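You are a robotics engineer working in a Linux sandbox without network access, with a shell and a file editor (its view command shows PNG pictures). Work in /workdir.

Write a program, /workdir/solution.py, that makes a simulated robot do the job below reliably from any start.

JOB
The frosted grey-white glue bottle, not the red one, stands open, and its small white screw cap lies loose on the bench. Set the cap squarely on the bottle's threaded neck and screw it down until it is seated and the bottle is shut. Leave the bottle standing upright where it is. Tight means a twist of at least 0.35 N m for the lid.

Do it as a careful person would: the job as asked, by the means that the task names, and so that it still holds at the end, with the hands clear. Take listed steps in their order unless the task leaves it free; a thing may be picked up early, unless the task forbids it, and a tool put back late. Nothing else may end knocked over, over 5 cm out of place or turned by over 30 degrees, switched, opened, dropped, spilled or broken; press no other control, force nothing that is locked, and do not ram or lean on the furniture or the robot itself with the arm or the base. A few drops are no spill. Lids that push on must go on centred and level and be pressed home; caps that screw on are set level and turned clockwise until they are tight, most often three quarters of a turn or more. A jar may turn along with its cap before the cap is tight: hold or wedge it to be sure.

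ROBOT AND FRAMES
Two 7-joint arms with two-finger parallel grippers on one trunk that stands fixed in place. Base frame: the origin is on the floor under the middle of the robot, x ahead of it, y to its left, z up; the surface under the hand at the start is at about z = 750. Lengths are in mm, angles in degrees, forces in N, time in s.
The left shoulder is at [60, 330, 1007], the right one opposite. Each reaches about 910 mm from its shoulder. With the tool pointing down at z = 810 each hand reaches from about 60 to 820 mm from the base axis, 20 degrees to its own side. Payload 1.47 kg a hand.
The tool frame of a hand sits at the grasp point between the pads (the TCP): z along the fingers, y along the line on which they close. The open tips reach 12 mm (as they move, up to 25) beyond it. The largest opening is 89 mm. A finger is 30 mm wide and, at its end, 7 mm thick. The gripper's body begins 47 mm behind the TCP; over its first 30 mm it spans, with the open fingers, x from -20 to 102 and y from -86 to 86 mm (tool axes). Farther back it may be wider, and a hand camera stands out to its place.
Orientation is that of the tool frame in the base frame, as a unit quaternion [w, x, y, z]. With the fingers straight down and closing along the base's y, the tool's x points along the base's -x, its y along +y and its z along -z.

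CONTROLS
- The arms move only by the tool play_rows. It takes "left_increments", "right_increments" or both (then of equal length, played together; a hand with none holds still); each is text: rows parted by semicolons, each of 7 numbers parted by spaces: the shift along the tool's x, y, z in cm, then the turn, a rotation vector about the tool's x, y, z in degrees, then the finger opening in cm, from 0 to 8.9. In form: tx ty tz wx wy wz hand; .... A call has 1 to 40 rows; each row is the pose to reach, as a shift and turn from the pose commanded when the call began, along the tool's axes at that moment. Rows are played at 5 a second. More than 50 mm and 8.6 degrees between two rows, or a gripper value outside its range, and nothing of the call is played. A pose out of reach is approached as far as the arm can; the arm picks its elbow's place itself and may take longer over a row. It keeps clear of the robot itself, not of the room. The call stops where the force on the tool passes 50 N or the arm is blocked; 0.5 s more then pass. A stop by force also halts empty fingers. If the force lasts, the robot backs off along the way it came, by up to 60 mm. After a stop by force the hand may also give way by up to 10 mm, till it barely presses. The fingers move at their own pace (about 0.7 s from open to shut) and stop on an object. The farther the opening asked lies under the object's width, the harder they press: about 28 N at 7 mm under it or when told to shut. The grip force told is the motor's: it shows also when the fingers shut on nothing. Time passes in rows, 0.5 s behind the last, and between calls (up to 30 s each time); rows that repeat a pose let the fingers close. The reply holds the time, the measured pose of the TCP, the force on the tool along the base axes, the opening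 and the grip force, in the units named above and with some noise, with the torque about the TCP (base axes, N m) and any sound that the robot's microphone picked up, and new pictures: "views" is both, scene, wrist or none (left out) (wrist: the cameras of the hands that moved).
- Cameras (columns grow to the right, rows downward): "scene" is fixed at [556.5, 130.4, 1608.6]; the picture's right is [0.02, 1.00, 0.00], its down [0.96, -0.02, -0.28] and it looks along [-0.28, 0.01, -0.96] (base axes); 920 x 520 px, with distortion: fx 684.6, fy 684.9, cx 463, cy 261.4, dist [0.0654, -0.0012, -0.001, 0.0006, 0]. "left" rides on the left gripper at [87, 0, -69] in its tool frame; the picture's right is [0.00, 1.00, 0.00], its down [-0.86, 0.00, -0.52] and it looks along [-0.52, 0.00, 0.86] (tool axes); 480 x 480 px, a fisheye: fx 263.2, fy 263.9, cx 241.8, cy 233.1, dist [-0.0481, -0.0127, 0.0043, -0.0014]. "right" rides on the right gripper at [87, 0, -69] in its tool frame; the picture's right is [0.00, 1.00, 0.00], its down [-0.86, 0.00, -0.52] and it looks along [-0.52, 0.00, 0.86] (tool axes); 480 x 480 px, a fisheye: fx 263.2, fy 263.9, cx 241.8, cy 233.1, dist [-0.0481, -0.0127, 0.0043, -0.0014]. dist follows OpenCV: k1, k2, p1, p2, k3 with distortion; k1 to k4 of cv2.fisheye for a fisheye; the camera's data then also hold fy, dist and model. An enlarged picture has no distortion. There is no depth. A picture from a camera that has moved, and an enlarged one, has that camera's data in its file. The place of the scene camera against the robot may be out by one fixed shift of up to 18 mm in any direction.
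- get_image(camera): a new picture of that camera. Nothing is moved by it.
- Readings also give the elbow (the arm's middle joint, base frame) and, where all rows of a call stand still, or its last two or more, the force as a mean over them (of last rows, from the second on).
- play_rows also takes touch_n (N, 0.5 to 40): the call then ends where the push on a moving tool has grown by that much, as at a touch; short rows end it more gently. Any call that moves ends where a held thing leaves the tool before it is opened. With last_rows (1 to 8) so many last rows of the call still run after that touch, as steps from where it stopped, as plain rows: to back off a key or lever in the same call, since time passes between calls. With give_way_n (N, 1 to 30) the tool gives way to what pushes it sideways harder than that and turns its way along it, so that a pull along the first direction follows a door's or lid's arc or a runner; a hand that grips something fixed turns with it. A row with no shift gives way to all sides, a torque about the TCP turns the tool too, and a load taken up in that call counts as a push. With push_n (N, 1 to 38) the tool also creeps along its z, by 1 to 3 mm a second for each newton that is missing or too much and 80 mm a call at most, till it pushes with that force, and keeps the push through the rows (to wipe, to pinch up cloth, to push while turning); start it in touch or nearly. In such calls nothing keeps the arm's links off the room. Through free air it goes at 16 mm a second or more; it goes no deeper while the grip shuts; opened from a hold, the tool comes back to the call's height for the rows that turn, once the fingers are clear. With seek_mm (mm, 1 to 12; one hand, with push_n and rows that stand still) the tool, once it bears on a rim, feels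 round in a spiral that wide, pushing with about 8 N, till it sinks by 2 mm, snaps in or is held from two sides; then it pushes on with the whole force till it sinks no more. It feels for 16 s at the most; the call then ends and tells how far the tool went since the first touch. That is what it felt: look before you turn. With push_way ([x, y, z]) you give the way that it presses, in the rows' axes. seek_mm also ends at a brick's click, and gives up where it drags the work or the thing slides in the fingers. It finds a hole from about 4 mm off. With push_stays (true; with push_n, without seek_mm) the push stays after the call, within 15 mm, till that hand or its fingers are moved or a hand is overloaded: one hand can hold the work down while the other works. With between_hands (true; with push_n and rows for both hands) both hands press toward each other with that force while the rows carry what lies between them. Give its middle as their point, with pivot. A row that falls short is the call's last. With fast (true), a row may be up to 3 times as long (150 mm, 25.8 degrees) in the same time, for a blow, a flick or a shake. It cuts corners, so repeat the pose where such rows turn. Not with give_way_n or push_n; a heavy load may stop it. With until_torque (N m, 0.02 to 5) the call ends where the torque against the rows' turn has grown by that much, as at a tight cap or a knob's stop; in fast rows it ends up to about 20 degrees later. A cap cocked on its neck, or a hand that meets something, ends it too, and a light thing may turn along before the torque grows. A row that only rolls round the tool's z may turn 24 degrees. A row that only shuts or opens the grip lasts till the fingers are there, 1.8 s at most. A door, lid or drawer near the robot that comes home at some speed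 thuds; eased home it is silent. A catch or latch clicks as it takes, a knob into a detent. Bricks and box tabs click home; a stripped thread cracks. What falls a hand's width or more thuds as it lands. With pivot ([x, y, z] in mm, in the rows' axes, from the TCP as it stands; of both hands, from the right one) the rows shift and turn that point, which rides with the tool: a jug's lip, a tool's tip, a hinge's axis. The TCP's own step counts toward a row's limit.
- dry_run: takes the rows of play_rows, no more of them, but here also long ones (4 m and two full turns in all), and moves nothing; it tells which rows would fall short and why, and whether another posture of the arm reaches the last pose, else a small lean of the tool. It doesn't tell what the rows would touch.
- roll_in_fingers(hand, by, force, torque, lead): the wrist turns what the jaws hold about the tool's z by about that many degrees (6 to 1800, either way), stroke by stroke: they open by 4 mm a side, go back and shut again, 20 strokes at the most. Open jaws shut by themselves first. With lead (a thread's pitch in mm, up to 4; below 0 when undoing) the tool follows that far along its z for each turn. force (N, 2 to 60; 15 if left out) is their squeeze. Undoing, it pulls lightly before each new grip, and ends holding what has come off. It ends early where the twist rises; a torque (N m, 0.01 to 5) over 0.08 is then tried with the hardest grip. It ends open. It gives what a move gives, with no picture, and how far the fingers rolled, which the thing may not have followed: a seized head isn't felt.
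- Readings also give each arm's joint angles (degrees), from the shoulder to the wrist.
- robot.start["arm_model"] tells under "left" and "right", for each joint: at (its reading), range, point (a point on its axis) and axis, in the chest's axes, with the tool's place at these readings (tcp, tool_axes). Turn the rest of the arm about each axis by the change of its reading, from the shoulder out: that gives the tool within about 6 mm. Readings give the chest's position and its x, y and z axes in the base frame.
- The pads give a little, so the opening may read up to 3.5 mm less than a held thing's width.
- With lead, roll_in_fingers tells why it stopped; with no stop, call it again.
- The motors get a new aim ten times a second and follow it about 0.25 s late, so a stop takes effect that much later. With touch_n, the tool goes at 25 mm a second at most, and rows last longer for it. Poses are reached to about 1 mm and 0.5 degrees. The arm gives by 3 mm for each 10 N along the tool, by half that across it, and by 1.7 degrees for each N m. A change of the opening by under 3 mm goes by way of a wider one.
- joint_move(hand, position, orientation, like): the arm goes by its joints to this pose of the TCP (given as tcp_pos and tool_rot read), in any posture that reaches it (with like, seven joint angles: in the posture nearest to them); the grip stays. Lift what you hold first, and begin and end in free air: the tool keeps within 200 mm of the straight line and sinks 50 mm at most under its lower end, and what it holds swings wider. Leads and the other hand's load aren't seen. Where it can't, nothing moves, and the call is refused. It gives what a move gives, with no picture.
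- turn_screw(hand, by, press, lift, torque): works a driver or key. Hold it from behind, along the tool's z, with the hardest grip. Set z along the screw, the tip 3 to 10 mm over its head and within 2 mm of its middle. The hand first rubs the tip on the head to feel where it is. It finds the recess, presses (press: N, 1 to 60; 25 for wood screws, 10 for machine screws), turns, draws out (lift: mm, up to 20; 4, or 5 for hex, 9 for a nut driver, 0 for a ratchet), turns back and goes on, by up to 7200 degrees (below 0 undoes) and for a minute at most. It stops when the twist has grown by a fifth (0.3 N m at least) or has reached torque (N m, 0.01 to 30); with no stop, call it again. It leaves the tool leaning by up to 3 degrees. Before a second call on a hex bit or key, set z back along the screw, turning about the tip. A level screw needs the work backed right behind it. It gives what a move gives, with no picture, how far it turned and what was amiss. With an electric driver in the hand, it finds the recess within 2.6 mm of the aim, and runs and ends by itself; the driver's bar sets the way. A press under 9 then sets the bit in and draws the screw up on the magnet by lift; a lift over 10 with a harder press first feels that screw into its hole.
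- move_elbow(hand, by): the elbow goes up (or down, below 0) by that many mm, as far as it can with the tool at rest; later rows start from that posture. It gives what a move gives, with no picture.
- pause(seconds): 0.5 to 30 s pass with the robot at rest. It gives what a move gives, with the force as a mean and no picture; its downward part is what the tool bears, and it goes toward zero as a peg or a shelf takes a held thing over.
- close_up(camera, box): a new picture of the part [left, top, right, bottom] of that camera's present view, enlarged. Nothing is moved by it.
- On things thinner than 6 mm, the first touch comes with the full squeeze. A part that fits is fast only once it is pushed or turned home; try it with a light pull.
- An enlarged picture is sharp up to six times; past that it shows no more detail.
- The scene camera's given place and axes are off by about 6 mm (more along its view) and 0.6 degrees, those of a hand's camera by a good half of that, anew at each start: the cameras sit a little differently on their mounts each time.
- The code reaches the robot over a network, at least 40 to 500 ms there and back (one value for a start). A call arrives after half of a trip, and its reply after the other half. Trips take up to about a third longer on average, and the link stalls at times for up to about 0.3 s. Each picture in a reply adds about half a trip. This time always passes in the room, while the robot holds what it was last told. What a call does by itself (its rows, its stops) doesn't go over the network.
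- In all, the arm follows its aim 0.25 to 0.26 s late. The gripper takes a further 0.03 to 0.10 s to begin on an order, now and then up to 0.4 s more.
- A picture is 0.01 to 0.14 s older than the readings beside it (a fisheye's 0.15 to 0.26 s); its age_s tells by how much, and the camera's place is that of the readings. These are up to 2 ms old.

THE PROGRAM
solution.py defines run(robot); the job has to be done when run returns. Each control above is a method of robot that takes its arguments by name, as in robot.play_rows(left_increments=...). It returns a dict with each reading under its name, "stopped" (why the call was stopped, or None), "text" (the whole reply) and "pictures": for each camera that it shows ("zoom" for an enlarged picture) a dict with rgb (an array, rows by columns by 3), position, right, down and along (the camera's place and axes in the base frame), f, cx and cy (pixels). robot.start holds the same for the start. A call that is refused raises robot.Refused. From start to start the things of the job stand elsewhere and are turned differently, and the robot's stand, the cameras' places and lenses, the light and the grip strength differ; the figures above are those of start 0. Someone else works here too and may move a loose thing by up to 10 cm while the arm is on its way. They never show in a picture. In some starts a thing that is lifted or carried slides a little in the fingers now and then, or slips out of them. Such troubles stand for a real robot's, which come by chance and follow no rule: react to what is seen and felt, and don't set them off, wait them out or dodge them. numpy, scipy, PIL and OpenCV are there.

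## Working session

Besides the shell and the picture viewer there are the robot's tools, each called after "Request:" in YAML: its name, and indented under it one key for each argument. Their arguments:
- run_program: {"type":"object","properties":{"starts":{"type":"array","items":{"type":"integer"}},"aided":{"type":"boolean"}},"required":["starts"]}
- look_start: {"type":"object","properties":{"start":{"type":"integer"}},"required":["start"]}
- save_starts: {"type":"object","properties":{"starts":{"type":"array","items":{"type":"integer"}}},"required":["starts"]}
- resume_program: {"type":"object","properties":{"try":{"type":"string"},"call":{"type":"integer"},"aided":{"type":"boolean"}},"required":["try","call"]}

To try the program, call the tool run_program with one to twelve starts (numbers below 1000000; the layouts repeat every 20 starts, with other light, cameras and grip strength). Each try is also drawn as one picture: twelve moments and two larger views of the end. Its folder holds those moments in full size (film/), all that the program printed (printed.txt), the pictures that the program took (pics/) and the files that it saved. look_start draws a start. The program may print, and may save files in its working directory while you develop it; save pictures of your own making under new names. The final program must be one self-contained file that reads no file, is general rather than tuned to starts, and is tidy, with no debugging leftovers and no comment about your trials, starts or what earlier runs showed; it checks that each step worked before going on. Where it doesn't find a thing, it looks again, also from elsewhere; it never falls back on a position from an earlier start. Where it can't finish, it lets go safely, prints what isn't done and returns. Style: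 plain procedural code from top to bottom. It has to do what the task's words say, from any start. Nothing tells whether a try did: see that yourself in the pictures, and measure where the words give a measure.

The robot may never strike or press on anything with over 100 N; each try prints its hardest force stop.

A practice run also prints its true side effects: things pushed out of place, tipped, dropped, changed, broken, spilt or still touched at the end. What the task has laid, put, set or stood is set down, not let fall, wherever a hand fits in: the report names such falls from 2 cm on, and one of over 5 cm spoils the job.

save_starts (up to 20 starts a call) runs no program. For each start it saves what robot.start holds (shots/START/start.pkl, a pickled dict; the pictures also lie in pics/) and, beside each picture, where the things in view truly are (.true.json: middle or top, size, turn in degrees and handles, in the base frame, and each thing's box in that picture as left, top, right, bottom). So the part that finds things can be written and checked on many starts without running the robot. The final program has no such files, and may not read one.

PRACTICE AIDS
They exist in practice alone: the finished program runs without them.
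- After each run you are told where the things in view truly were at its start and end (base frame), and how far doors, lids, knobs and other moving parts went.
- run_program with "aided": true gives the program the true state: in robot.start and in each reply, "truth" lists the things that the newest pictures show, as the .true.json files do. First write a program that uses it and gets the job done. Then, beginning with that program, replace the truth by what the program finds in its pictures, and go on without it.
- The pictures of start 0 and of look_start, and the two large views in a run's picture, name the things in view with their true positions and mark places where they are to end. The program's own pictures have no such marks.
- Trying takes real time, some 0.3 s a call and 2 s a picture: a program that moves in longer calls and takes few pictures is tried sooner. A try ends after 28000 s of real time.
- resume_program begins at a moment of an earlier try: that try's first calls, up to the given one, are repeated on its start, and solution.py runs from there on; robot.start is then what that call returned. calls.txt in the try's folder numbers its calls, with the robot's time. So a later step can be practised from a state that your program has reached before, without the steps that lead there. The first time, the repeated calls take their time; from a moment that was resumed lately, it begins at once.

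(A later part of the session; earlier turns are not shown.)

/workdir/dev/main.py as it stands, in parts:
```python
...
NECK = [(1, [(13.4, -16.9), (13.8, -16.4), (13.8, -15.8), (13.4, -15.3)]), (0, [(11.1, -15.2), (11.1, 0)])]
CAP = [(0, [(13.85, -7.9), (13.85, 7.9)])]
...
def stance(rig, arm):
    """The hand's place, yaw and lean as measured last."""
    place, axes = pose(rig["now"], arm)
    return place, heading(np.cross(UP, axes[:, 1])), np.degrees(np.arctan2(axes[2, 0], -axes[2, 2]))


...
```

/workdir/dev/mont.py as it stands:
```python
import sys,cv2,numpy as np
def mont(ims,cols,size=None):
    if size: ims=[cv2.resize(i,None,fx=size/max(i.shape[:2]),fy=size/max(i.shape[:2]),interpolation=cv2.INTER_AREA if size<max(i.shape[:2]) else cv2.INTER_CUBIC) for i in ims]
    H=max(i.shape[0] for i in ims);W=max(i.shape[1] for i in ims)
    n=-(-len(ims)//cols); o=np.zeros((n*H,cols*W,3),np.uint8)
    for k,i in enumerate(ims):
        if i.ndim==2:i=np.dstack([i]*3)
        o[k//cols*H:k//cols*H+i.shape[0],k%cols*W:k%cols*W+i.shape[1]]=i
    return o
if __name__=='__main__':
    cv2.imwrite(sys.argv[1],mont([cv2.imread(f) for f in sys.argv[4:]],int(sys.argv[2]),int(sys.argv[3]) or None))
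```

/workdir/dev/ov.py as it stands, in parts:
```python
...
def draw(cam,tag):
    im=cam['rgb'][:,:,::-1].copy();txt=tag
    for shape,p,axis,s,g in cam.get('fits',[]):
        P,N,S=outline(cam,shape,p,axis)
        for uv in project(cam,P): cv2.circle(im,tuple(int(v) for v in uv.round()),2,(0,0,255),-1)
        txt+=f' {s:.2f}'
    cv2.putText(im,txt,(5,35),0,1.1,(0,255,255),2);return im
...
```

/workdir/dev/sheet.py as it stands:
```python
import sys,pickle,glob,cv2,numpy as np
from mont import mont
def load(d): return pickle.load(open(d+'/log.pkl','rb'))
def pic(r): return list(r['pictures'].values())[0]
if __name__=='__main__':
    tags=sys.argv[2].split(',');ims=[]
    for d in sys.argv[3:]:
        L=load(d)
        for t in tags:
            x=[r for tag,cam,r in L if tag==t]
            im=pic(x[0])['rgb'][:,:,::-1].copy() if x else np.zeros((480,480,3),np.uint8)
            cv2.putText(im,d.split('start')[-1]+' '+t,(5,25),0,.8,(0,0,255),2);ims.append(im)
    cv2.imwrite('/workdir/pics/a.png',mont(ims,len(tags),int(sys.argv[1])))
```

Request:
run_program:
  starts: [22,25,26,27,29,30,32,33,34,37]

```text
start 22: the program ran to its end; ended at 163 s after 75 calls; force stops 0; side effects: none; picture: runs/013_start22/film.png
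truly, at the start (base frame, mm): glue bottle middle [412.0, 184.0, 811.0], turned -134.0 degrees; lid middle [470.0, -70.0, 758.0], turned 90.0 degrees; frosted plastic cup middle [659.0, 383.0, 793.0], turned 90.0 degrees; masking tape middle [595.0, 520.0, 762.0], turned 90.0 degrees; bag of spare wheels middle [642.0, 282.0, 754.0]; lid middle [700.0, 150.0, 878.0], turned 46.0 degrees; domed cream lid middle [716.0, 291.0, 779.0], turned 90.0 degrees; glue-stained reject hull middle [743.0, -34.0, 767.0], turned 152.0 degrees; hand cream pot middle [716.0, 291.0, 759.0], turned 90.0 degrees; hair tie middle [717.0, 294.0, 752.0]; taped flap dish middle [747.0, 394.0, 756.0], turned 90.0 degrees; glue remover bottle middle [700.0, 150.0, 816.0], turned 46.0 degrees; tank hull middle [760.0, 5.0, 759.0], turned 151.0 degrees; reject bin middle [645.0, 670.0, 813.0], turned 90.0 degrees; wheel dish middle [793.0, 280.0, 757.0], turned 90.0 degrees
truly, at the end (base frame, mm): glue bottle middle [411.0, 184.0, 811.0], turned -135.0 degrees; lid middle [411.0, 184.0, 869.0], turned 152.0 degrees; lid middle [700.0, 150.0, 878.0], turned 46.0 degrees; bag of spare wheels middle [642.0, 282.0, 754.0]; glue remover bottle middle [700.0, 150.0, 816.0], turned 46.0 degrees; frosted plastic cup middle [659.0, 383.0, 793.0], turned 90.0 degrees; domed cream lid middle [716.0, 291.0, 779.0], turned 90.0 degrees; hand cream pot middle [716.0, 291.0, 759.0], turned 90.0 degrees; hair tie middle [717.0, 294.0, 752.0]; glue-stained reject hull middle [743.0, -34.0, 767.0], turned 152.0 degrees; tank hull middle [760.0, 5.0, 759.0], turned 151.0 degrees; rolled tape stub middle [765.0, 296.0, 754.0], turned 93.0 degrees; masking tape middle [595.0, 520.0, 762.0], turned 90.0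 degrees; mud flap middle [738.0, 379.0, 754.0], turned -171.0 degrees; mud flap middle [737.0, 380.0, 752.0], turned 122.0 degrees; mud flap middle [746.0, 371.0, 752.0], turned -138.0 degrees
truly, parts that move: dial turns from 0 (shut) to 355 (open) degrees: 0 at the start, 0 to 0 on the way, 0 at the end; drying fan vanes turns from 0 (shut) to 180 (open) degrees: 0 at the start, 0 to 0 on the way, 0 at the end
seek 0 ['0.51']

start 25: the program ran to its end; ended at 164 s after 70 calls; force stops 0; side effects: none; picture: runs/013_start25/film.png
truly, at the start (base frame, mm): glue bottle middle [412.0, 113.0, 811.0], turned 72.0 degrees; lid middle [700.0, 150.0, 878.0], turned 46.0 degrees; bag of spare wheels middle [642.0, 282.0, 754.0]; frosted plastic cup middle [659.0, 383.0, 793.0], turned 90.0 degrees; glue remover bottle middle [700.0, 150.0, 816.0], turned 46.0 degrees; domed cream lid middle [716.0, 291.0, 779.0], turned 90.0 degrees; hand cream pot middle [716.0, 291.0, 759.0], turned 90.0 degrees; lid middle [470.0, -70.0, 758.0], turned 90.0 degrees; hair tie middle [717.0, 294.0, 752.0]; masking tape middle [595.0, 520.0, 762.0], turned 90.0 degrees; taped flap dish middle [747.0, 394.0, 756.0], turned 90.0 degrees; wheel dish middle [793.0, 280.0, 757.0], turned 90.0 degrees
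truly, at the end (base frame, mm): glue bottle middle [413.0, 114.0, 811.0], turned 71.0 degrees; lid middle [413.0, 114.0, 869.0], turned 157.0 degrees; lid middle [700.0, 150.0, 878.0], turned 46.0 degrees; glue remover bottle middle [700.0, 150.0, 816.0], turned 46.0 degrees; bag of spare wheels middle [642.0, 282.0, 754.0]; glue-stained reject hull middle [743.0, -34.0, 767.0], turned 152.0 degrees; tank hull middle [760.0, 5.0, 759.0], turned 151.0 degrees; domed cream lid middle [716.0, 291.0, 779.0], turned 90.0 degrees; frosted plastic cup middle [659.0, 383.0, 793.0], turned 90.0 degrees; hand cream pot middle [716.0, 291.0, 759.0], turned 90.0 degrees; hair tie middle [717.0, 294.0, 752.0]; rolled tape stub middle [765.0, 296.0, 754.0], turned 93.0 degrees
truly, parts that move: dial turns from 0 (shut) to 355 (open) degrees: 0 at the start, 0 to 0 on the way, 0 at the end; drying fan vanes turns from 0 (shut) to 180 (open) degrees: 0 at the start, 0 to 0 on the way, 0 at the end
seek 1 ['0.52']

start 26: the program ran to its end; ended at 183 s after 85 calls; force stops 0; side effects: none; picture: runs/013_start26/film.png
truly, at the start (base frame, mm): glue bottle middle [471.0, -176.0, 811.0], turned -106.0 degrees; lid middle [700.0, 150.0, 878.0], turned 46.0 degrees; lid middle [470.0, -70.0, 758.0], turned 90.0 degrees; glue remover bottle middle [700.0, 150.0, 816.0], turned 46.0 degrees; dial middle [610.0, -510.0, 798.0], turned to 0.0 degrees (shut 0.0, open 355.0); curing timer middle [610.0, -510.0, 767.0], turned 100.0 degrees; bag of spare wheels middle [642.0, 282.0, 754.0]; drying fan vanes middle [483.0, -693.0, 1015.0], turned to 0.0 degrees (shut 0.0, open 180.0); glue-stained reject hull middle [743.0, -34.0, 767.0], turned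 152.0 degrees; domed cream lid middle [716.0, 291.0, 779.0], turned 90.0 degrees; tank hull middle [760.0, 5.0, 759.0], turned 151.0 degrees; hand cream pot middle [716.0, 291.0, 759.0], turned 90.0 degrees; frosted plastic cup middle [659.0, 383.0, 793.0], turned 90.0 degrees; hair tie middle [717.0, 294.0, 752.0]; drying fan middle [446.0, -712.0, 949.0], turned 117.0 degrees; drying fan speed dial middle [508.0, -680.0, 797.0], turned to 0.0 degrees (shut 0.0, open 120.0)
truly, at the end (base frame, mm): glue bottle middle [471.0, -176.0, 811.0], turned -106.0 degrees; lid middle [471.0, -176.0, 869.0], turned 179.0 degrees; lid middle [700.0, 150.0, 878.0], turned 46.0 degrees; glue remover bottle middle [700.0, 150.0, 816.0], turned 46.0 degrees; glue-stained reject hull middle [743.0, -34.0, 767.0], turned 152.0 degrees; tank hull middle [760.0, 5.0, 759.0], turned 151.0 degrees; dial middle [610.0, -510.0, 798.0], turned to 0.0 degrees (shut 0.0, open 355.0); curing timer middle [610.0, -510.0, 767.0], turned 100.0 degrees; bag of spare wheels middle [642.0, 282.0, 754.0]
truly, parts that move: dial turns from 0 (shut) to 355 (open) degrees: 0 at the start, 0 to 0 on the way, 0 at the end; drying fan vanes turns from 0 (shut) to 180 (open) degrees: 0 at the start, 0 to 0 on the way, 0 at the end; drying fan speed dial turns from 0 (shut) to 120 (open) degrees: 0 at the start, 0 to 0 on the way, 0 at the end
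seek 1 ['0.54']

start 27: the program ran to its end; ended at 177 s after 84 calls; force stops 0; side effects: none; picture: runs/013_start27/film.png
truly, at the start (base frame, mm): glue bottle middle [427.0, 201.0, 811.0], turned 160.0 degrees; lid middle [420.0, -70.0, 758.0], turned 90.0 degrees; frosted plastic cup middle [609.0, 383.0, 793.0], turned 90.0 degrees; masking tape middle [545.0, 520.0, 762.0], turned 90.0 degrees; bag of spare wheels middle [592.0, 282.0, 754.0]; domed cream lid middle [666.0, 291.0, 779.0], turned 90.0 degrees; hand cream pot middle [666.0, 291.0, 759.0], turned 90.0 degrees; hair tie middle [667.0, 294.0, 752.0]; glue remover bottle middle [650.0, 150.0, 816.0], turned 46.0 degrees; glue-stained reject hull middle [693.0, -34.0, 767.0], turned 152.0 degrees; taped flap dish middle [697.0, 394.0, 756.0], turned 90.0 degrees
truly, at the end (base frame, mm): glue bottle middle [427.0, 202.0, 811.0], turned 159.0 degrees; lid middle [427.0, 202.0, 869.0], turned 150.0 degrees; lid middle [650.0, 150.0, 878.0], turned 46.0 degrees; bag of spare wheels middle [592.0, 282.0, 754.0]; glue remover bottle middle [650.0, 150.0, 816.0], turned 46.0 degrees; frosted plastic cup middle [609.0, 383.0, 793.0], turned 90.0 degrees; domed cream lid middle [666.0, 291.0, 779.0], turned 90.0 degrees; hand cream pot middle [666.0, 291.0, 759.0], turned 90.0 degrees; hair tie middle [667.0, 294.0, 752.0]; glue-stained reject hull middle [693.0, -34.0, 767.0], turned 152.0 degrees; hatch cover middle [667.0, 382.0, 752.0], turned 90.0 degrees; tank hull middle [710.0, 5.0, 759.0], turned 151.0 degrees; rolled tape stub middle [715.0, 296.0, 754.0], turned 93.0 degrees; spare wheel middle [727.0, 256.0, 753.0], turned 90.0 degrees; armour plate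 middle [725.0, 281.0, 752.0], turned 130.0 degrees; armour plate middle [724.0, 298.0, 752.0], turned 110.0 degrees
truly, parts that move: dial turns from 0 (shut) to 355 (open) degrees: 0 at the start, 0 to 0 on the way, 0 at the end; drying fan vanes turns from 0 (shut) to 180 (open) degrees: 0 at the start, 0 to 0 on the way, 0 at the end
seek 1 ['0.55']

start 29: the program ran to its end; ended at 183 s after 80 calls; force stops 0; side effects: none; picture: runs/013_start29/film.png
truly, at the start (base frame, mm): glue bottle middle [333.0, -123.0, 811.0], turned -159.0 degrees; lid middle [700.0, 150.0, 878.0], turned 46.0 degrees; lid middle [470.0, -70.0, 758.0], turned 90.0 degrees; glue remover bottle middle [700.0, 150.0, 816.0], turned 46.0 degrees; drying fan vanes middle [483.0, -693.0, 1015.0], turned to 0.0 degrees (shut 0.0, open 180.0); dial middle [610.0, -510.0, 798.0], turned to 0.0 degrees (shut 0.0, open 355.0); bag of spare wheels middle [642.0, 282.0, 754.0]; glue-stained reject hull middle [743.0, -34.0, 767.0], turned 152.0 degrees; curing timer middle [610.0, -510.0, 767.0], turned 100.0 degrees; tank hull middle [760.0, 5.0, 759.0], turned 151.0 degrees; domed cream lid middle [716.0, 291.0, 779.0], turned 90.0 degrees; drying fan middle [446.0, -712.0, 949.0], turned 117.0 degrees; hand cream pot middle [716.0, 291.0, 759.0], turned 90.0 degrees; hair tie middle [717.0, 294.0, 752.0]; frosted plastic cup middle [659.0, 383.0, 793.0], turned 90.0 degrees; drying fan speed dial middle [508.0, -680.0, 797.0], turned to 0.0 degrees (shut 0.0, open 120.0)
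truly, at the end (base frame, mm): glue bottle middle [335.0, -124.0, 811.0], turned -158.0 degrees; lid middle [335.0, -124.0, 869.0], turned -154.0 degrees; lid middle [700.0, 150.0, 878.0], turned 46.0 degrees; glue remover bottle middle [700.0, 150.0, 816.0], turned 46.0 degrees; glue-stained reject hull middle [743.0, -34.0, 767.0], turned 152.0 degrees; tank hull middle [760.0, 5.0, 759.0], turned 151.0 degrees; bag of spare wheels middle [642.0, 282.0, 754.0]
truly, parts that move: drying fan vanes turns from 0 (shut) to 180 (open) degrees: 0 at the start, 0 to 0 on the way, 0 at the end; dial turns from 0 (shut) to 355 (open) degrees: 0 at the start, 0 to 0 on the way, 0 at the end; drying fan speed dial turns from 0 (shut) to 120 (open) degrees: 0 at the start, 0 to 0 on the way, 0 at the end
Trying again: the cap does not show between the fingers
seek 0 ['0.55']

start 30: the program ran to its end; ended at 173 s after 75 calls; force stops 0; side effects: none; picture: runs/013_start30/film.png
truly, at the start (base frame, mm): glue bottle middle [545.0, 138.0, 811.0], turned -111.0 degrees; lid middle [520.0, -70.0, 758.0], turned 90.0 degrees; lid middle [750.0, 150.0, 878.0], turned 46.0 degrees; bag of spare wheels middle [692.0, 282.0, 754.0]; glue remover bottle middle [750.0, 150.0, 816.0], turned 46.0 degrees
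truly, at the end (base frame, mm): glue bottle middle [545.0, 139.0, 811.0], turned -112.0 degrees; lid middle [545.0, 139.0, 869.0], turned 149.0 degrees; lid middle [750.0, 150.0, 878.0], turned 46.0 degrees; glue remover bottle middle [750.0, 150.0, 816.0], turned 46.0 degrees; bag of spare wheels middle [692.0, 282.0, 754.0]; domed cream lid middle [766.0, 291.0, 779.0], turned 90.0 degrees; hand cream pot middle [766.0, 291.0, 759.0], turned 90.0 degrees; glue-stained reject hull middle [793.0, -34.0, 767.0], turned 152.0 degrees; frosted plastic cup middle [709.0, 383.0, 793.0], turned 90.0 degrees; hair tie middle [767.0, 294.0, 752.0]; tank hull middle [810.0, 5.0, 759.0], turned 151.0 degrees; taped toothpick middle [851.0, 189.0, 752.0], turned -173.0 degrees; wheel dish middle [843.0, 280.0, 757.0], turned 90.0 degrees; glue needle middle [920.0, 194.0, 788.0], turned 91.0 degrees; taped flap dish middle [797.0, 394.0, 756.0], turned 90.0 degrees; taped glue well middle [923.0, 200.0, 769.0], turned 90.0 degrees
seek 1 ['0.56']

start 32: the program ran to its end; ended at 191 s after 85 calls; force stops 0; side effects: none; picture: runs/013_start32/film.png
truly, at the start (base frame, mm): glue bottle middle [331.0, -7.0, 811.0], turned -102.0 degrees; lid middle [700.0, 150.0, 878.0], turned 46.0 degrees; lid middle [470.0, -70.0, 758.0], turned 90.0 degrees; glue remover bottle middle [700.0, 150.0, 816.0], turned 46.0 degrees; bag of spare wheels middle [642.0, 282.0, 754.0]; domed cream lid middle [716.0, 291.0, 779.0], turned 90.0 degrees; glue-stained reject hull middle [743.0, -34.0, 767.0], turned 152.0 degrees; frosted plastic cup middle [659.0, 383.0, 793.0], turned 90.0 degrees; hand cream pot middle [716.0, 291.0, 759.0], turned 90.0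 degrees; tank hull middle [760.0, 5.0, 759.0], turned 151.0 degrees; hair tie middle [717.0, 294.0, 752.0]
truly, at the end (base frame, mm): glue bottle middle [331.0, -7.0, 811.0], turned -102.0 degrees; lid middle [331.0, -7.0, 869.0], turned -145.0 degrees; glue remover bottle middle [700.0, 150.0, 816.0], turned 46.0 degrees; bag of spare wheels middle [642.0, 282.0, 754.0]; domed cream lid middle [716.0, 291.0, 779.0], turned 90.0 degrees; frosted plastic cup middle [659.0, 383.0, 793.0], turned 90.0 degrees; hand cream pot middle [716.0, 291.0, 759.0], turned 90.0 degrees; hair tie middle [717.0, 294.0, 752.0]; glue-stained reject hull middle [743.0, -34.0, 767.0], turned 152.0 degrees
truly, parts that move: dial turns from 0 (shut) to 355 (open) degrees: 0 at the start, 0 to 0 on the way, 0 at the end
seek 1 ['0.51']

start 33: the program ran to its end; ended at 200 s after 87 calls; force stops 0; side effects: none; picture: runs/013_start33/film.png
truly, at the start (base frame, mm): glue bottle middle [458.0, 87.0, 811.0], turned 133.0 degrees; lid middle [520.0, -20.0, 758.0], turned 90.0 degrees; glue-stained reject hull middle [793.0, 16.0, 767.0], turned 152.0 degrees; lid middle [750.0, 200.0, 878.0], turned 46.0 degrees
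truly, at the end (base frame, mm): glue bottle middle [458.0, 87.0, 811.0], turned 132.0 degrees; lid middle [458.0, 87.0, 869.0], turned 149.0 degrees; lid middle [750.0, 200.0, 878.0], turned 46.0 degrees; glue remover bottle middle [750.0, 200.0, 816.0], turned 46.0 degrees; bag of spare wheels middle [692.0, 332.0, 754.0]; glue-stained reject hull middle [793.0, 16.0, 767.0], turned 152.0 degrees; tank hull middle [810.0, 55.0, 759.0], turned 151.0 degrees; domed cream lid middle [766.0, 341.0, 779.0], turned 90.0 degrees; hand cream pot middle [766.0, 341.0, 759.0], turned 90.0 degrees; hair tie middle [767.0, 344.0, 752.0]
truly, parts that move: dial turns from 0 (shut) to 355 (open) degrees: 0 at the start, 0 to 0 on the way, 0 at the end
seek 1 ['0.51']

start 34: the program ran to its end; ended at 195 s after 86 calls; force stops 0; side effects: none; picture: runs/013_start34/film.png
truly, at the start (base frame, mm): glue bottle middle [456.0, 135.0, 811.0], turned -49.0 degrees; lid middle [650.0, 200.0, 878.0], turned 46.0 degrees; lid middle [420.0, -20.0, 758.0], turned 90.0 degrees; glue remover bottle middle [650.0, 200.0, 816.0], turned 46.0 degrees; bag of spare wheels middle [592.0, 332.0, 754.0]; frosted plastic cup middle [609.0, 433.0, 793.0], turned 90.0 degrees; domed cream lid middle [666.0, 341.0, 779.0], turned 90.0 degrees; hand cream pot middle [666.0, 341.0, 759.0], turned 90.0 degrees; hair tie middle [667.0, 344.0, 752.0]
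truly, at the end (base frame, mm): glue bottle middle [456.0, 135.0, 811.0], turned -49.0 degrees; lid middle [456.0, 135.0, 869.0], turned 147.0 degrees; lid middle [650.0, 200.0, 878.0], turned 46.0 degrees; glue remover bottle middle [650.0, 200.0, 816.0], turned 46.0 degrees; bag of spare wheels middle [592.0, 332.0, 754.0]; glue-stained reject hull middle [693.0, 16.0, 767.0], turned 152.0 degrees; tank hull middle [710.0, 54.0, 759.0], turned 151.0 degrees; domed cream lid middle [666.0, 341.0, 779.0], turned 90.0 degrees; hand cream pot middle [666.0, 341.0, 759.0], turned 90.0 degrees; hair tie middle [667.0, 344.0, 752.0]; frosted plastic cup middle [609.0, 433.0, 793.0], turned 90.0 degrees; spare wheel middle [727.0, 305.0, 753.0], turned 90.0 degrees; taped toothpick middle [751.0, 238.0, 752.0], turned -173.0 degrees; spare wheel middle [751.0, 282.0, 751.0], turned 90.0 degrees; rolled tape stub middle [715.0, 345.0, 754.0], turned 93.0 degrees; armour plate middle [725.0, 331.0, 752.0], turned 130.0 degrees
truly, parts that move: dial turns from 0 (shut) to 355 (open) degrees: 0 at the start, 0 to 0 on the way, 0 at the end; drying fan vanes turns from 0 (shut) to 180 (open) degrees: 0 at the start, 0 to 0 on the way, 0 at the end; drying fan speed dial turns from 0 (shut) to 120 (open) degrees: 0 at the start, 0 to 0 on the way, 0 at the end
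seek 0 ['0.58']

start 37: the program ran to its end; ended at 189 s after 80 calls; force stops 0; side effects: none; picture: runs/013_start37/film.png
truly, at the start (base frame, mm): glue bottle middle [472.0, 330.0, 811.0], turned 20.0 degrees; lid middle [520.0, -20.0, 758.0], turned 90.0 degrees; lid middle [750.0, 200.0, 878.0], turned 46.0 degrees
truly, at the end (base frame, mm): glue bottle middle [471.0, 331.0, 811.0], turned 19.0 degrees; lid middle [471.0, 331.0, 869.0], turned 141.0 degrees; bag of spare wheels middle [692.0, 332.0, 754.0]; lid middle [750.0, 200.0, 878.0], turned 46.0 degrees; frosted plastic cup middle [709.0, 433.0, 793.0], turned 90.0 degrees; glue remover bottle middle [750.0, 200.0, 816.0], turned 46.0 degrees; domed cream lid middle [766.0, 341.0, 779.0], turned 90.0 degrees; masking tape middle [645.0, 570.0, 762.0], turned 90.0 degrees; hand cream pot middle [766.0, 341.0, 759.0], turned 90.0 degrees; hair tie middle [767.0, 344.0, 752.0]; rolled tape stub middle [815.0, 346.0, 754.0], turned 93.0 degrees; taped flap dish middle [797.0, 444.0, 756.0], turned 90.0 degrees; wheel dish middle [843.0, 330.0, 757.0], turned 90.0 degrees; spare wheel middle [851.0, 282.0, 751.0], turned 90.0 degrees; glue-stained reject hull middle [793.0, 16.0, 767.0], turned 152.0 degrees; tank hull middle [810.0, 55.0, 759.0], turned 151.0 degrees
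truly, parts that move: dial turns from 0 (shut) to 355 (open) degrees: 0 at the start, 0 to 0 on the way, 0 at the end; drying fan vanes turns from 0 (shut) to 180 (open) degrees: 0 at the start, 0 to 0 on the way, 0 at the end
seek 1 ['0.51']
```

```bash
cd /workdir; for d in runs/013*; do echo $d; grep -E " see | locate | inspect_cap | find_" $d/trace.txt | sed -E 's/^([0-9]+) #[0-9]+ ([a-z_]+) .* sc(\([^)]*\)|list).*/\2\3/' | tr '\n' ' '; echo; grep " seek " $d/trace.txt | sed -E 's/stopped in row 4//' | cut -c1-200; done; grep -n -B6 -A12 '!!' runs/013_start29/trace.txt | cut -c1-200
```

```text
runs/013_start22
find_bottle(0.76) find_cap(0.75) locate(0.70,0.75) inspect_cap(0.76,0.13,0.77,0.11) see(0.62) see(0.67) see(0.69) see(0.74) see(0.72) see(0.62) see(0.57) see(0.59) see(0.54) see(0.55) see(0.62) locate(0.55,0.70) see(0.63) see(0.62) 
runs/013_start25
find_bottle(0.82) find_cap(0.79) locate(0.74,0.79) inspect_cap(0.77,0.14,0.77,0.14) see(0.65) see(0.69) see(0.56) see(0.72) see(0.71) see(0.54) see(0.55) see(0.50) see(0.56) see(0.64) locate(0.60,0.72) see(0.60) see(0.63) 
108 seek  (left hand): it sank and bears again, or is held from two sides; the commanded pose is now the measured one [[-1.3, 1.2, -9.4]]
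runs/013_start26
find_bottle(0.75) find_cap(0.81) locate(0.76,0.76) inspect_cap(0.78,0.09,0.80,0.15) see(0.74) see(0.78) see(0.65) see(0.68) see(0.67) see(0.55) see(0.50) see(0.53) see(0.53) see(0.52) see(0.61) see(0.64) see(0.57) locate(0.77,0.62) see(0.63) see(0.61) 
119 seek  (right hand): it sank and bears again, or is held from two sides; the commanded pose is now the measured one [[-1.1, -0.8, -9.5]]
runs/013_start27
find_bottle(0.84) find_cap(0.79) locate(0.73,0.76) inspect_cap(0.78,0.14,0.78,0.08) see(0.58) see(0.69) see(0.61) see(0.71) see(0.69) see(0.66) see(0.56) see(0.55) see(0.52) see(0.49) see(0.54) see(0.61) locate(0.49,0.72) see(0.66) see(0.56) 
122 seek  (left hand): it sank and bears again, or is held from two sides; the commanded pose is now the measured one [[-1.8, 1.4, -9.5]]
runs/013_start29
find_bottle(0.85) find_cap(0.79) locate(0.74,0.74) inspect_cap(0.80,0.10,0.75,0.15) see(0.59) see(0.80) see(0.61) see(0.74) see(0.86) 104 #42 see !! the cap does not show between the fingers see(0.27,0.57) see(0.57) see(0.53) see(0.53) see(0.64) locate(0.79,0.65) see(0.70) see(0.71) 
runs/013_start30
find_bottle(0.74) find_cap(0.77) locate(0.65,0.72) inspect_cap(0.78,0.13,0.79,0.11) see(0.58) see(0.77) see(0.65) see(0.70) see(0.72) see(0.61) see(0.56) see(0.59) see(0.52) see(0.52) see(0.60) locate(0.53,0.65) see(0.65) see(0.62) 
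116 seek  (left hand): it sank and bears again, or is held from two sides; the commanded pose is now the measured one [[0.7, 2.4, -9.3]]
runs/013_start32
find_bottle(0.79) find_cap(0.78) locate(0.70,0.67) inspect_cap(0.76,0.11,0.77,0.12) see(0.60) see(0.79) see(0.57) see(0.74) see(0.80) see(0.40) see(0.43) see(0.46) see(0.43) see(0.46) see(0.59) locate(0.72,0.58) see(0.70) see(0.75) 
126 seek  (right hand): it sank and bears again, or is held from two sides; the commanded pose is now the measured one [[-2.4, -2.2, -9.8]]
runs/013_start33
find_bottle(0.80) find_cap(0.78) locate(0.76,0.74) inspect_cap(0.76,0.16,0.75,0.12) see(0.70) see(0.67) see(0.56) see(0.71) see(0.69) see(0.56) see(0.56) see(0.55) see(0.57) see(0.61) see(0.54) see(0.54) see(0.63) locate(0.66,0.69) see(0.57) see(0.63) 
139 seek  (left hand): it sank and bears again, or is held from two sides; the commanded pose is now the measured one [[-1.6, -0.5, -9.4]]
runs/013_start34
find_bottle(0.75) find_cap(0.73) locate(0.70,0.73) inspect_cap(0.76,0.15,0.77,0.10) see(0.61) see(0.78) see(0.63) see(0.69) see(0.71) see(0.63) see(0.59) see(0.57) see(0.57) see(0.58) see(0.58) see(0.59) see(0.56) locate(0.59,0.66) see(0.64) see(0.59) 
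runs/013_start37
find_bottle(0.81) find_cap(0.78) locate(0.75,0.68) inspect_cap(0.77,0.15,0.75,0.11) see(0.62) see(0.73) see(0.69) see(0.70) see(0.66) see(0.65) see(0.57) see(0.56) see(0.57) see(0.49) see(0.55) see(0.53) locate(0.56,0.73) see(0.69) see(0.58) 
134 seek None [[0.5, 1.5, 0.0]]
13-81 #27 fingers  left 89 -> 88.60 [299.7, 360.5, 1079.9] F[-0.9, 0.1, 0.0] Tz0.01,0.02 ff0.1 q[28, -51, -20, 135, -15, 93, -136]
14-84 #29 see  left [333.6, -122.9, 873.0] -> [331.3, -126.4, 872.0] sc(0.80) true
15-89 #32 see  left [333.6, -122.9, 873.0] -> [332.8, -122.0, 873.4] sc(0.61) true
16-92 #34 see  left [333.6, -122.9, 873.0] -> [330.3, -124.0, 872.6] sc(0.74) true
17-99 #38 fingers  left 0 -> 54.70 [337.4, -117.9, 812.2] F[0.1, -1.0, 0.8] Tz0.01,-0.01 ff27.6 q[-18, 64, 57, 117, 44, 45, -138]
18-99 #39 see  left [333.6, -122.9, 873.0] -> [330.8, -125.0, 872.4] sc(0.86) true
19:104 #42 see !! the cap does not show between the fingers
20-110 #46 see  left [330.6, -124.0, 895.6] -> [330.4, -123.5, 891.7] sc(0.27,0.57) true
21-113 #48 see  left [331.3, -125.5, 889.1] -> [330.9, -125.4, 884.8] sc(0.57) true
22-117 #49 glide  right [334.1, -123.5, 889.2] 56.13 -> stopped in row 13 (right hand): the force on the tool changed by as mu [334.1, -123.9, 894.4] F[-0.5, 0.6, 0.5] Tz0.01,-0.02 ff27.5 q[26, -19, 1
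23-117 #50 see  left [331.3, -125.9, 875.3] -> [330.9, -126.3, 870.3] sc(0.53) true
24-117 #51 see  left [331.3, -125.9, 875.3] -> [330.9, -126.3, 870.3] sc(0.53) true
25-122 #53 fingers  right 46 -> 46.30 [333.8, -123.6, 894.5] F[0.6, 0.3, -0.3] Tz0.04,0.01 ff0.1 q[25, -19, 11, 148, 4, 50, -22]
26-124 #55 see  left [330.8, -125.0, 874.4] -> [331.2, -125.5, 870.7] sc(0.64) true
27-139 #59 locate  right [334.1, -123.5, 871.4] -> [334.3, -124.3, 871.4] sc(0.79,0.65) true
28-141 #60 fingers  right 46 -> 46.30 [334.2, -123.4, 949.5] F[-0.4, 0.3, 0.5] Tz-0.02,0.0 ff0.0 q[38, -23, -1, 143, 0, 60, -89]
29-148 #64 see  right [334.3, -124.3, 871.9] [0.0, 0.0, 1.0] -> [334.4, -126.7, 869.5] sc(0.70) true
30-152 #65 glide  right [334.3, -124.3, 890.4] 187.52 0 -> None [333.5, -123.6, 890.4] F[-0.3, 0.0, 0.3] Tz-0.02,0.0 ff0.0 q[48, -19, -11, 149, -4, 49, -146]
31-153 #66 glide  right [334.3, -124.3, 890.4] 187.52 0 -> None [335.0, -124.5, 890.4] F[0.8, -0.1, -0.4] Tz-0.01,0.01 ff0.2 q[48, -18, -11, 149, -4, 49, -146]
```

View /workdir/runs/013_start29/film.png

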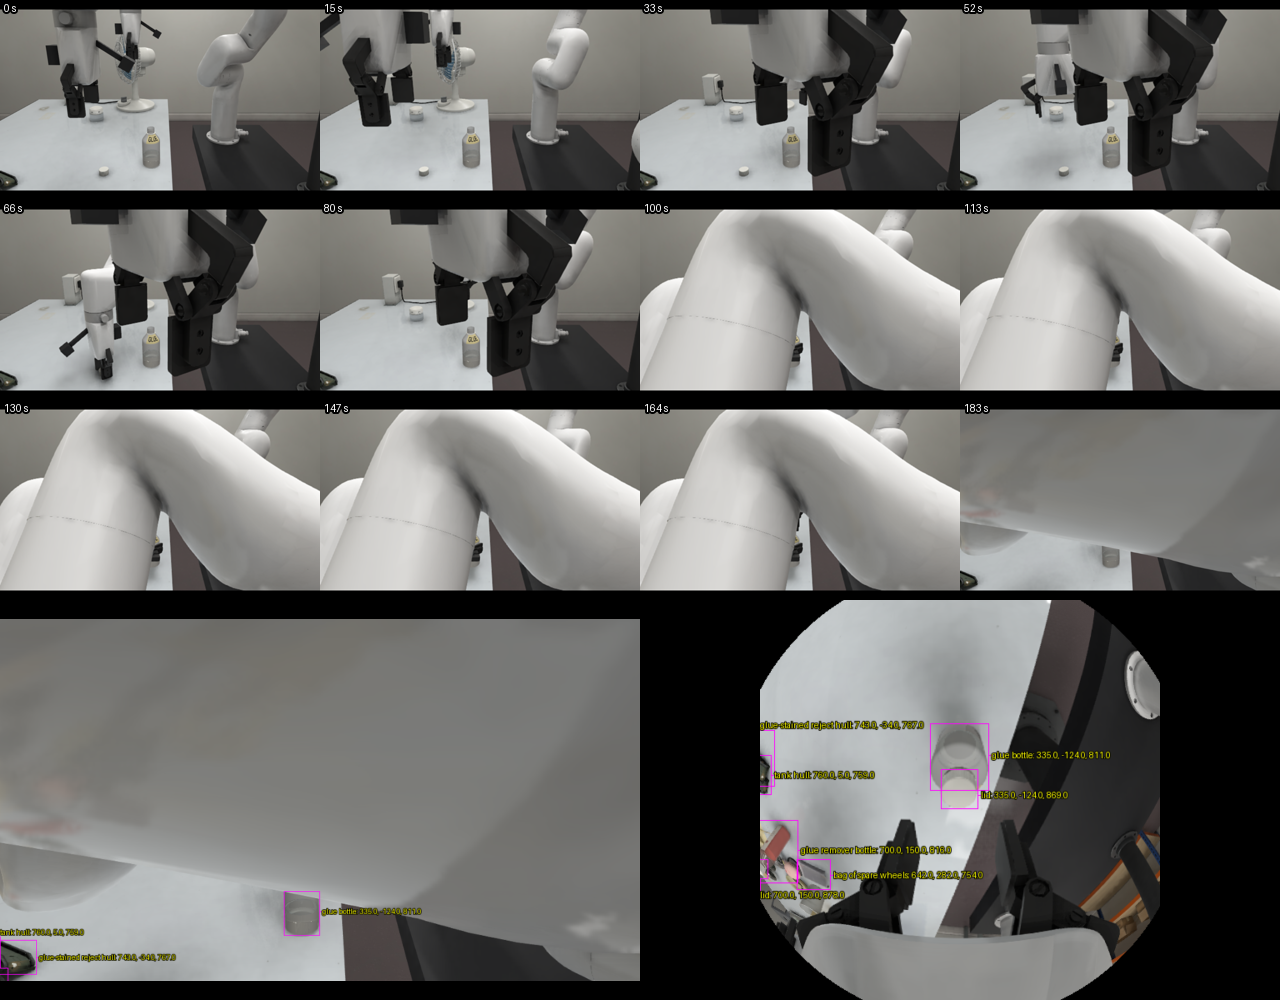

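```bash
cd /workdir/dev; cat ov.py; python3 - <<'E'
import pickle
for d in ('013_start29','013_start32'):
    L=pickle.load(open(f'/workdir/runs/{d}/log.pkl','rb'))
    print(d,[(i,n,c) for i,(n,c,r) in enumerate(L)])
E
```

```text
import sys
from main import *
from sheet import load,pic,mont
def draw(cam,tag):
    im=cam['rgb'][:,:,::-1].copy();txt=tag
    for shape,p,axis,s,g in cam.get('fits',[]):
        P,N,S=outline(cam,shape,p,axis)
        for uv in project(cam,P): cv2.circle(im,tuple(int(v) for v in uv.round()),2,(0,0,255),-1)
        txt+=f' {s:.2f}'
    cv2.putText(im,txt,(5,35),0,1.1,(0,255,255),2);return im
if __name__=='__main__':
    L=load('../runs/'+sys.argv[1]);lo,hi=map(int,sys.argv[2:4]);size=int(sys.argv[4]) if len(sys.argv)>4 else 240
    cv2.imwrite('../pics/a.png',mont([draw(pic(r),t) for t,c,r in L if lo<=int(t)<=hi],1680//size,size))
013_start29 [(0, '3', 'left'), (1, '4', 'right'), (2, '5', 'right'), (3, '6', 'right'), (4, '9', 'right'), (5, '11', 'right'), (6, '13', 'right'), (7, '15', 'right'), (8, '19', 'right'), (9, '29', 'left'), (10, '32', 'left'), (11, '34', 'left'), (12, '39', 'left'), (13, '42', 'left'), (14, '46', 'left'), (15, '48', 'left'), (16, '50', 'left'), (17, '51', 'left'), (18, '55', 'left'), (19, '57', 'right'), (20, '59', 'right'), (21, '64', 'right'), (22, '77', 'left')]
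013_start32 [(0, '3', 'left'), (1, '4', 'right'), (2, '5', 'right'), (3, '6', 'right'), (4, '9', 'right'), (5, '11', 'right'), (6, '14', 'right'), (7, '16', 'right'), (8, '22', 'right'), (9, '30', 'left'), (10, '33', 'left'), (11, '37', 'left'), (12, '41', 'left'), (13, '44', 'left'), (14, '48', 'left'), (15, '51', 'left'), (16, '53', 'left'), (17, '55', 'left'), (18, '59', 'left'), (19, '61', 'right'), (20, '63', 'right'), (21, '69', 'right'), (22, '82', 'left')]
```

```bash
cd /workdir/dev; python3 - <<'E'
from ov import *
ims=[]
for d,ids in (('013_start29',('42','46','50')),('013_start32',('44','48','53'))):
    L=load('../runs/'+d)
    for t,c,r in L:
        if t in ids: ims.append(draw(pic(r),t))
cv2.imwrite('../pics/a.png',mont(ims,3,500))
E
```

```text
(no output)
```

View /workdir/pics/a.png

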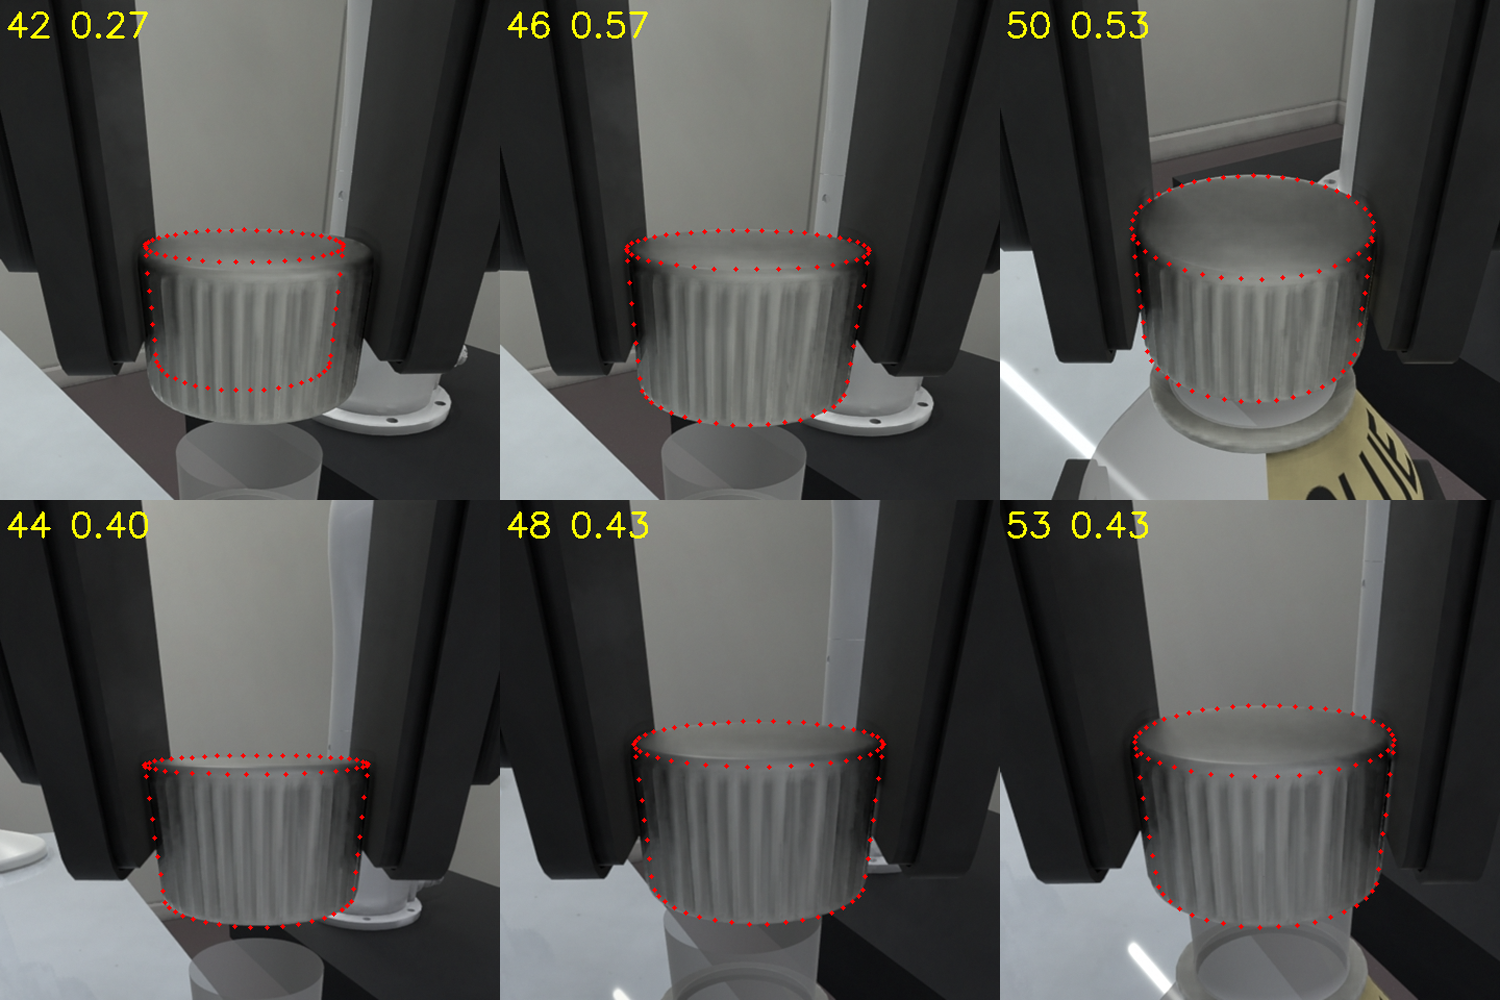

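```bash
cd /workdir; for d in runs/012* runs/013*; do echo -n "$d "; grep inspect_cap $d/trace.txt | sed -E 's/.*-> \((\[[^]]*\]).*/\1/' | tr '\n' ' '; echo; done; grep -B8 -A8 " seek " runs/013_start37/trace.txt | cut -c1-200; cat dev/sheet.py
```

```text
runs/012_start0 [469.5, -19.9, 758.0] 
runs/012_start1 [419.8, -20.3, 758.0] 
runs/012_start11 [420.0, -20.1, 758.0] 
runs/012_start15 [470.1, -69.5, 758.0] 
runs/012_start16 [520.5, -120.1, 758.0] 
runs/012_start18 [470.4, -19.5, 758.0] 
runs/012_start19 [419.6, -69.8, 758.0] 
runs/012_start4 [419.5, -70.0, 758.0] 
runs/013_start22 [469.9, -70.0, 758.0] 
runs/013_start25 [469.9, -70.1, 758.0] 
runs/013_start26 [469.6, -70.5, 758.0] 
runs/013_start27 [419.8, -69.5, 758.0] 
runs/013_start29 [470.3, -69.9, 758.0] 
runs/013_start30 [520.2, -70.0, 758.0] 
runs/013_start32 [470.3, -69.0, 758.0] 
runs/013_start33 [519.8, -19.7, 758.0] 
runs/013_start34 [420.1, -20.0, 758.0] 
runs/013_start37 [519.6, -19.6, 758.0] 
97 #36 fingers  right 0 -> 53.20 [471.9, 323.5, 812.8] F[-0.2, 0.2, 0.2] Tz0.02,-0.01 ff27.8 q[57, 59, -14, 80, 128, 62, -140]
97 #37 see  right [471.8, 330.1, 873.0] -> [468.1, 328.0, 876.1] sc(0.66) true
101 #40 see  right [467.9, 328.2, 898.6] -> [468.9, 326.6, 899.1] sc(0.65) true
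103 #42 see  right [467.5, 329.6, 888.5] -> [467.8, 329.7, 888.6] sc(0.57) true
108 #46 see  right [467.5, 329.1, 888.5] -> [468.0, 328.8, 888.7] sc(0.56) true
112 #49 see  right [467.4, 328.0, 888.4] -> [467.8, 327.7, 888.6] sc(0.57) true
115 #50 glide  left [471.1, 330.1, 884.8] 273.04 -> stopped in row 7 (left hand): the force on the tool changed by as much [472.1, 331.3, 899.2] F[0.2, -0.2, -0.5] Tz-0.04,-0.01 ff27.9 q[8, -5, -8, 13
115 #51 see  right [468.4, 329.2, 883.8] -> [468.7, 328.5, 884.4] sc(0.49) true
134 seek None [[0.5, 1.5, 0.0]]
134 #53 see  right [468.2, 330.5, 874.7] -> [468.5, 330.8, 874.2] sc(0.55) true
138 #55 fingers  left 46 -> 46.30 [471.4, 331.6, 889.8] F[0.2, -0.1, -0.6] Tz-0.01,-0.03 ff0.0 q[8, -5, -8, 136, 0, 48, -86]
140 #57 see  right [468.1, 328.0, 878.1] -> [467.9, 328.7, 874.4] sc(0.53) true
151 #61 locate  left [471.6, 330.8, 871.3] -> [471.4, 330.3, 871.3] sc(0.56,0.73) true
153 #62 fingers  left 46 -> 46.30 [472.1, 331.0, 949.6] F[0.7, 0.5, -0.6] Tz-0.01,-0.03 ff0.1 q[-5, -9, 5, 130, 1, 59, 88]
159 #66 see  left [471.4, 330.3, 871.8] [0.0, 0.0, 1.0] -> [472.8, 328.2, 876.6] sc(0.69) true
163 #67 glide  left [471.4, 330.3, 890.3] 151.34 0 -> None [470.9, 330.7, 890.5] F[0.4, -0.2, 0.5] Tz-0.01,-0.03 ff0.1 q[-10, -5, 10, 136, 1, 49, 150]
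164 #68 fingers  left 0 -> 27.70 [470.9, 330.5, 890.8] F[-0.2, -0.8, 0.5] Tz-0.01,0.01 ff27.8 q[-10, -5, 10, 136, 1, 49, 150]
import sys,pickle,glob,cv2,numpy as np
from mont import mont
def load(d): return pickle.load(open(d+'/log.pkl','rb'))
def pic(r): return list(r['pictures'].values())[0]
if __name__=='__main__':
    tags=sys.argv[2].split(',');ims=[]
    for d in sys.argv[3:]:
        L=load(d)
        for t in tags:
            x=[r for tag,cam,r in L if tag==t]
            im=pic(x[0])['rgb'][:,:,::-1].copy() if x else np.zeros((480,480,3),np.uint8)
            cv2.putText(im,d.split('start')[-1]+' '+t,(5,25),0,.8,(0,0,255),2);ims.append(im)
    cv2.imwrite('/workdir/pics/a.png',mont(ims,len(tags),int(sys.argv[1])))
```

```bash
cd /workdir/dev; cat > off3.py <<'E'
import glob,pickle,sys,time
from main import *
from sheet import load,pic
def holder_pics():
    out=[]
    for d in sorted(glob.glob('../runs/01[1-9]*')):
        L=load(d);neck=None
        for t,c,r in L:
            cam=pic(r)
            if 'fits' not in cam: continue
            shape,p,axis,s,g=cam['fits'][0]
            lean=stance({'now':r},c)[2] if c+'_tool_rot' in r else None
            horizontal=cam['position'][2]<935 and abs(cam['along'][2])<0.75 and cam['position'][2]>p[2]
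            out.append(dict(d=d[-11:],t=t,c=c,cam=cam,shape='CAP' if shape==CAP else 'NECK' if shape==NECK else 'o',p=p,s=s,g=g,lean=lean,keys=list(r)))
    return out
if __name__=='__main__':
    P=holder_pics()
    print(P[0]['keys'])
    for e in P[:24]: print(e['d'],e['t'],e['c'],e['shape'],e['cam']['position'].round() if hasattr(e['cam']['position'],'round') else e['cam']['position'],np.round(e['cam']['along'],2),e['p'].round(1),round(float(e['s']),2),e['lean'],e['cam']['rgb'].shape,round(e['cam']['f']))
E
python3 off3.py
```

```text
['stopped', 'text', '2.43 times; it has an f, cx and cy of its own', 'truth', 'pictures']
/011_start3 5 left NECK [ 507.  229. 1130.] [-0.52  0.01 -0.86] [440.9  43.5 872.1] 0.81 None (480, 480, 3) 639
/011_start3 6 right CAP [ 507. -230. 1129.] [-0.51  0.   -0.86] [ 471.8 -117.5  749.9] 0.84 None (480, 480, 3) 1028
/011_start3 9 left NECK [ 390.  -26. 1020.] [ 0.31  0.41 -0.86] [439.9  50.3 875. ] 0.71 None (480, 480, 3) 923
/011_start3 11 left NECK [ 493.  114. 1020.] [-0.31 -0.41 -0.86] [442.6  46.3 875.1] 0.74 None (480, 480, 3) 923
/011_start3 14 left CAP [ 387. -134. 1020.] [ 0.51  0.1  -0.86] [ 470.4 -117.6  761.2] 0.79 None (480, 480, 3) 1457
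/011_start3 16 left CAP [ 558. -104. 1020.] [-0.51 -0.1  -0.86] [ 468.4 -122.5  756.7] 0.77 None (480, 480, 3) 1436
/011_start3 22 left CAP [ 528. -184.  887.] [-0.34  0.38 -0.86] [ 468.5 -121.4  760.7] 0.65 None (480, 480, 3) 1082
/011_start3 31 right NECK [ 477. -155. 1096.] [-0.13  0.76 -0.63] [442.6  47.3 873.7] 0.72 None (480, 480, 3) 1509
/011_start3 34 right NECK [ 470. -116.  907.] [-0.13  0.77 -0.63] [442.8  48.2 873.4] 0.62 None (480, 480, 3) 885
/011_start3 38 right NECK [459. -58. 907.] [-0.13  0.77 -0.63] [442.7  46.7 873.3] 0.71 None (480, 480, 3) 640
/011_start3 43 right NECK [453. -15. 907.] [-0.13  0.77 -0.63] [443.9  47.  873.4] 0.71 None (480, 480, 3) 406
/011_start3 47 right CAP [453. -15. 907.] [-0.13  0.77 -0.63] [442.3  45.2 897.3] 0.48 None (480, 480, 3) 112
/011_start3 50 right CAP [453. -15. 907.] [-0.13  0.77 -0.63] [445.8  49.3 885.4] 0.54 None (480, 480, 3) 154
/011_start3 54 right CAP [453. -15. 907.] [-0.13  0.77 -0.63] [443.7  46.7 886.3] 0.52 None (480, 480, 3) 112
/011_start3 56 right CAP [453. -15. 907.] [-0.13  0.77 -0.63] [444.5  46.7 881. ] 0.53 None (480, 480, 3) 224
/011_start3 58 right CAP [453. -14. 907.] [-0.13  0.77 -0.63] [443.6  49.3 870.8] 0.54 None (480, 480, 3) 309
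/011_start3 62 right CAP [453. -14. 907.] [-0.13  0.77 -0.63] [443.9  48.  871.5] 0.65 None (480, 480, 3) 375
/011_start3 64 left CAP [ 389.  -20. 1021.] [ 0.31  0.42 -0.85] [441.1  51.3 872.5] 0.53 None (480, 480, 3) 936
/011_start3 66 left CAP [ 494.  119. 1020.] [-0.31 -0.42 -0.85] [442.7  46.8 872.3] 0.68 None (480, 480, 3) 938
/011_start3 70 left CAP [ 407.  129. 1001.] [ 0.21 -0.47 -0.86] [444.3  49.3 873.7] 0.65 None (480, 480, 3) 1074
/011_start3 83 right CAP [452. -15. 907.] [-0.12  0.77 -0.63] [443.7  47.1 868.6] 0.63 None (480, 480, 3) 377
/011_start8 5 left NECK [ 507.  230. 1130.] [-0.52 -0.   -0.86] [473.7 167.  872.1] 0.71 None (480, 480, 3) 715
/011_start8 6 right CAP [ 506. -230. 1129.] [-0.51 -0.   -0.86] [467.8 -63.7 742.1] 0.78 None (480, 480, 3) 971
/011_start8 9 left NECK [ 443.   86. 1019.] [ 0.18  0.49 -0.85] [470.8 176.4 870.6] 0.68 None (480, 480, 3) 925
```

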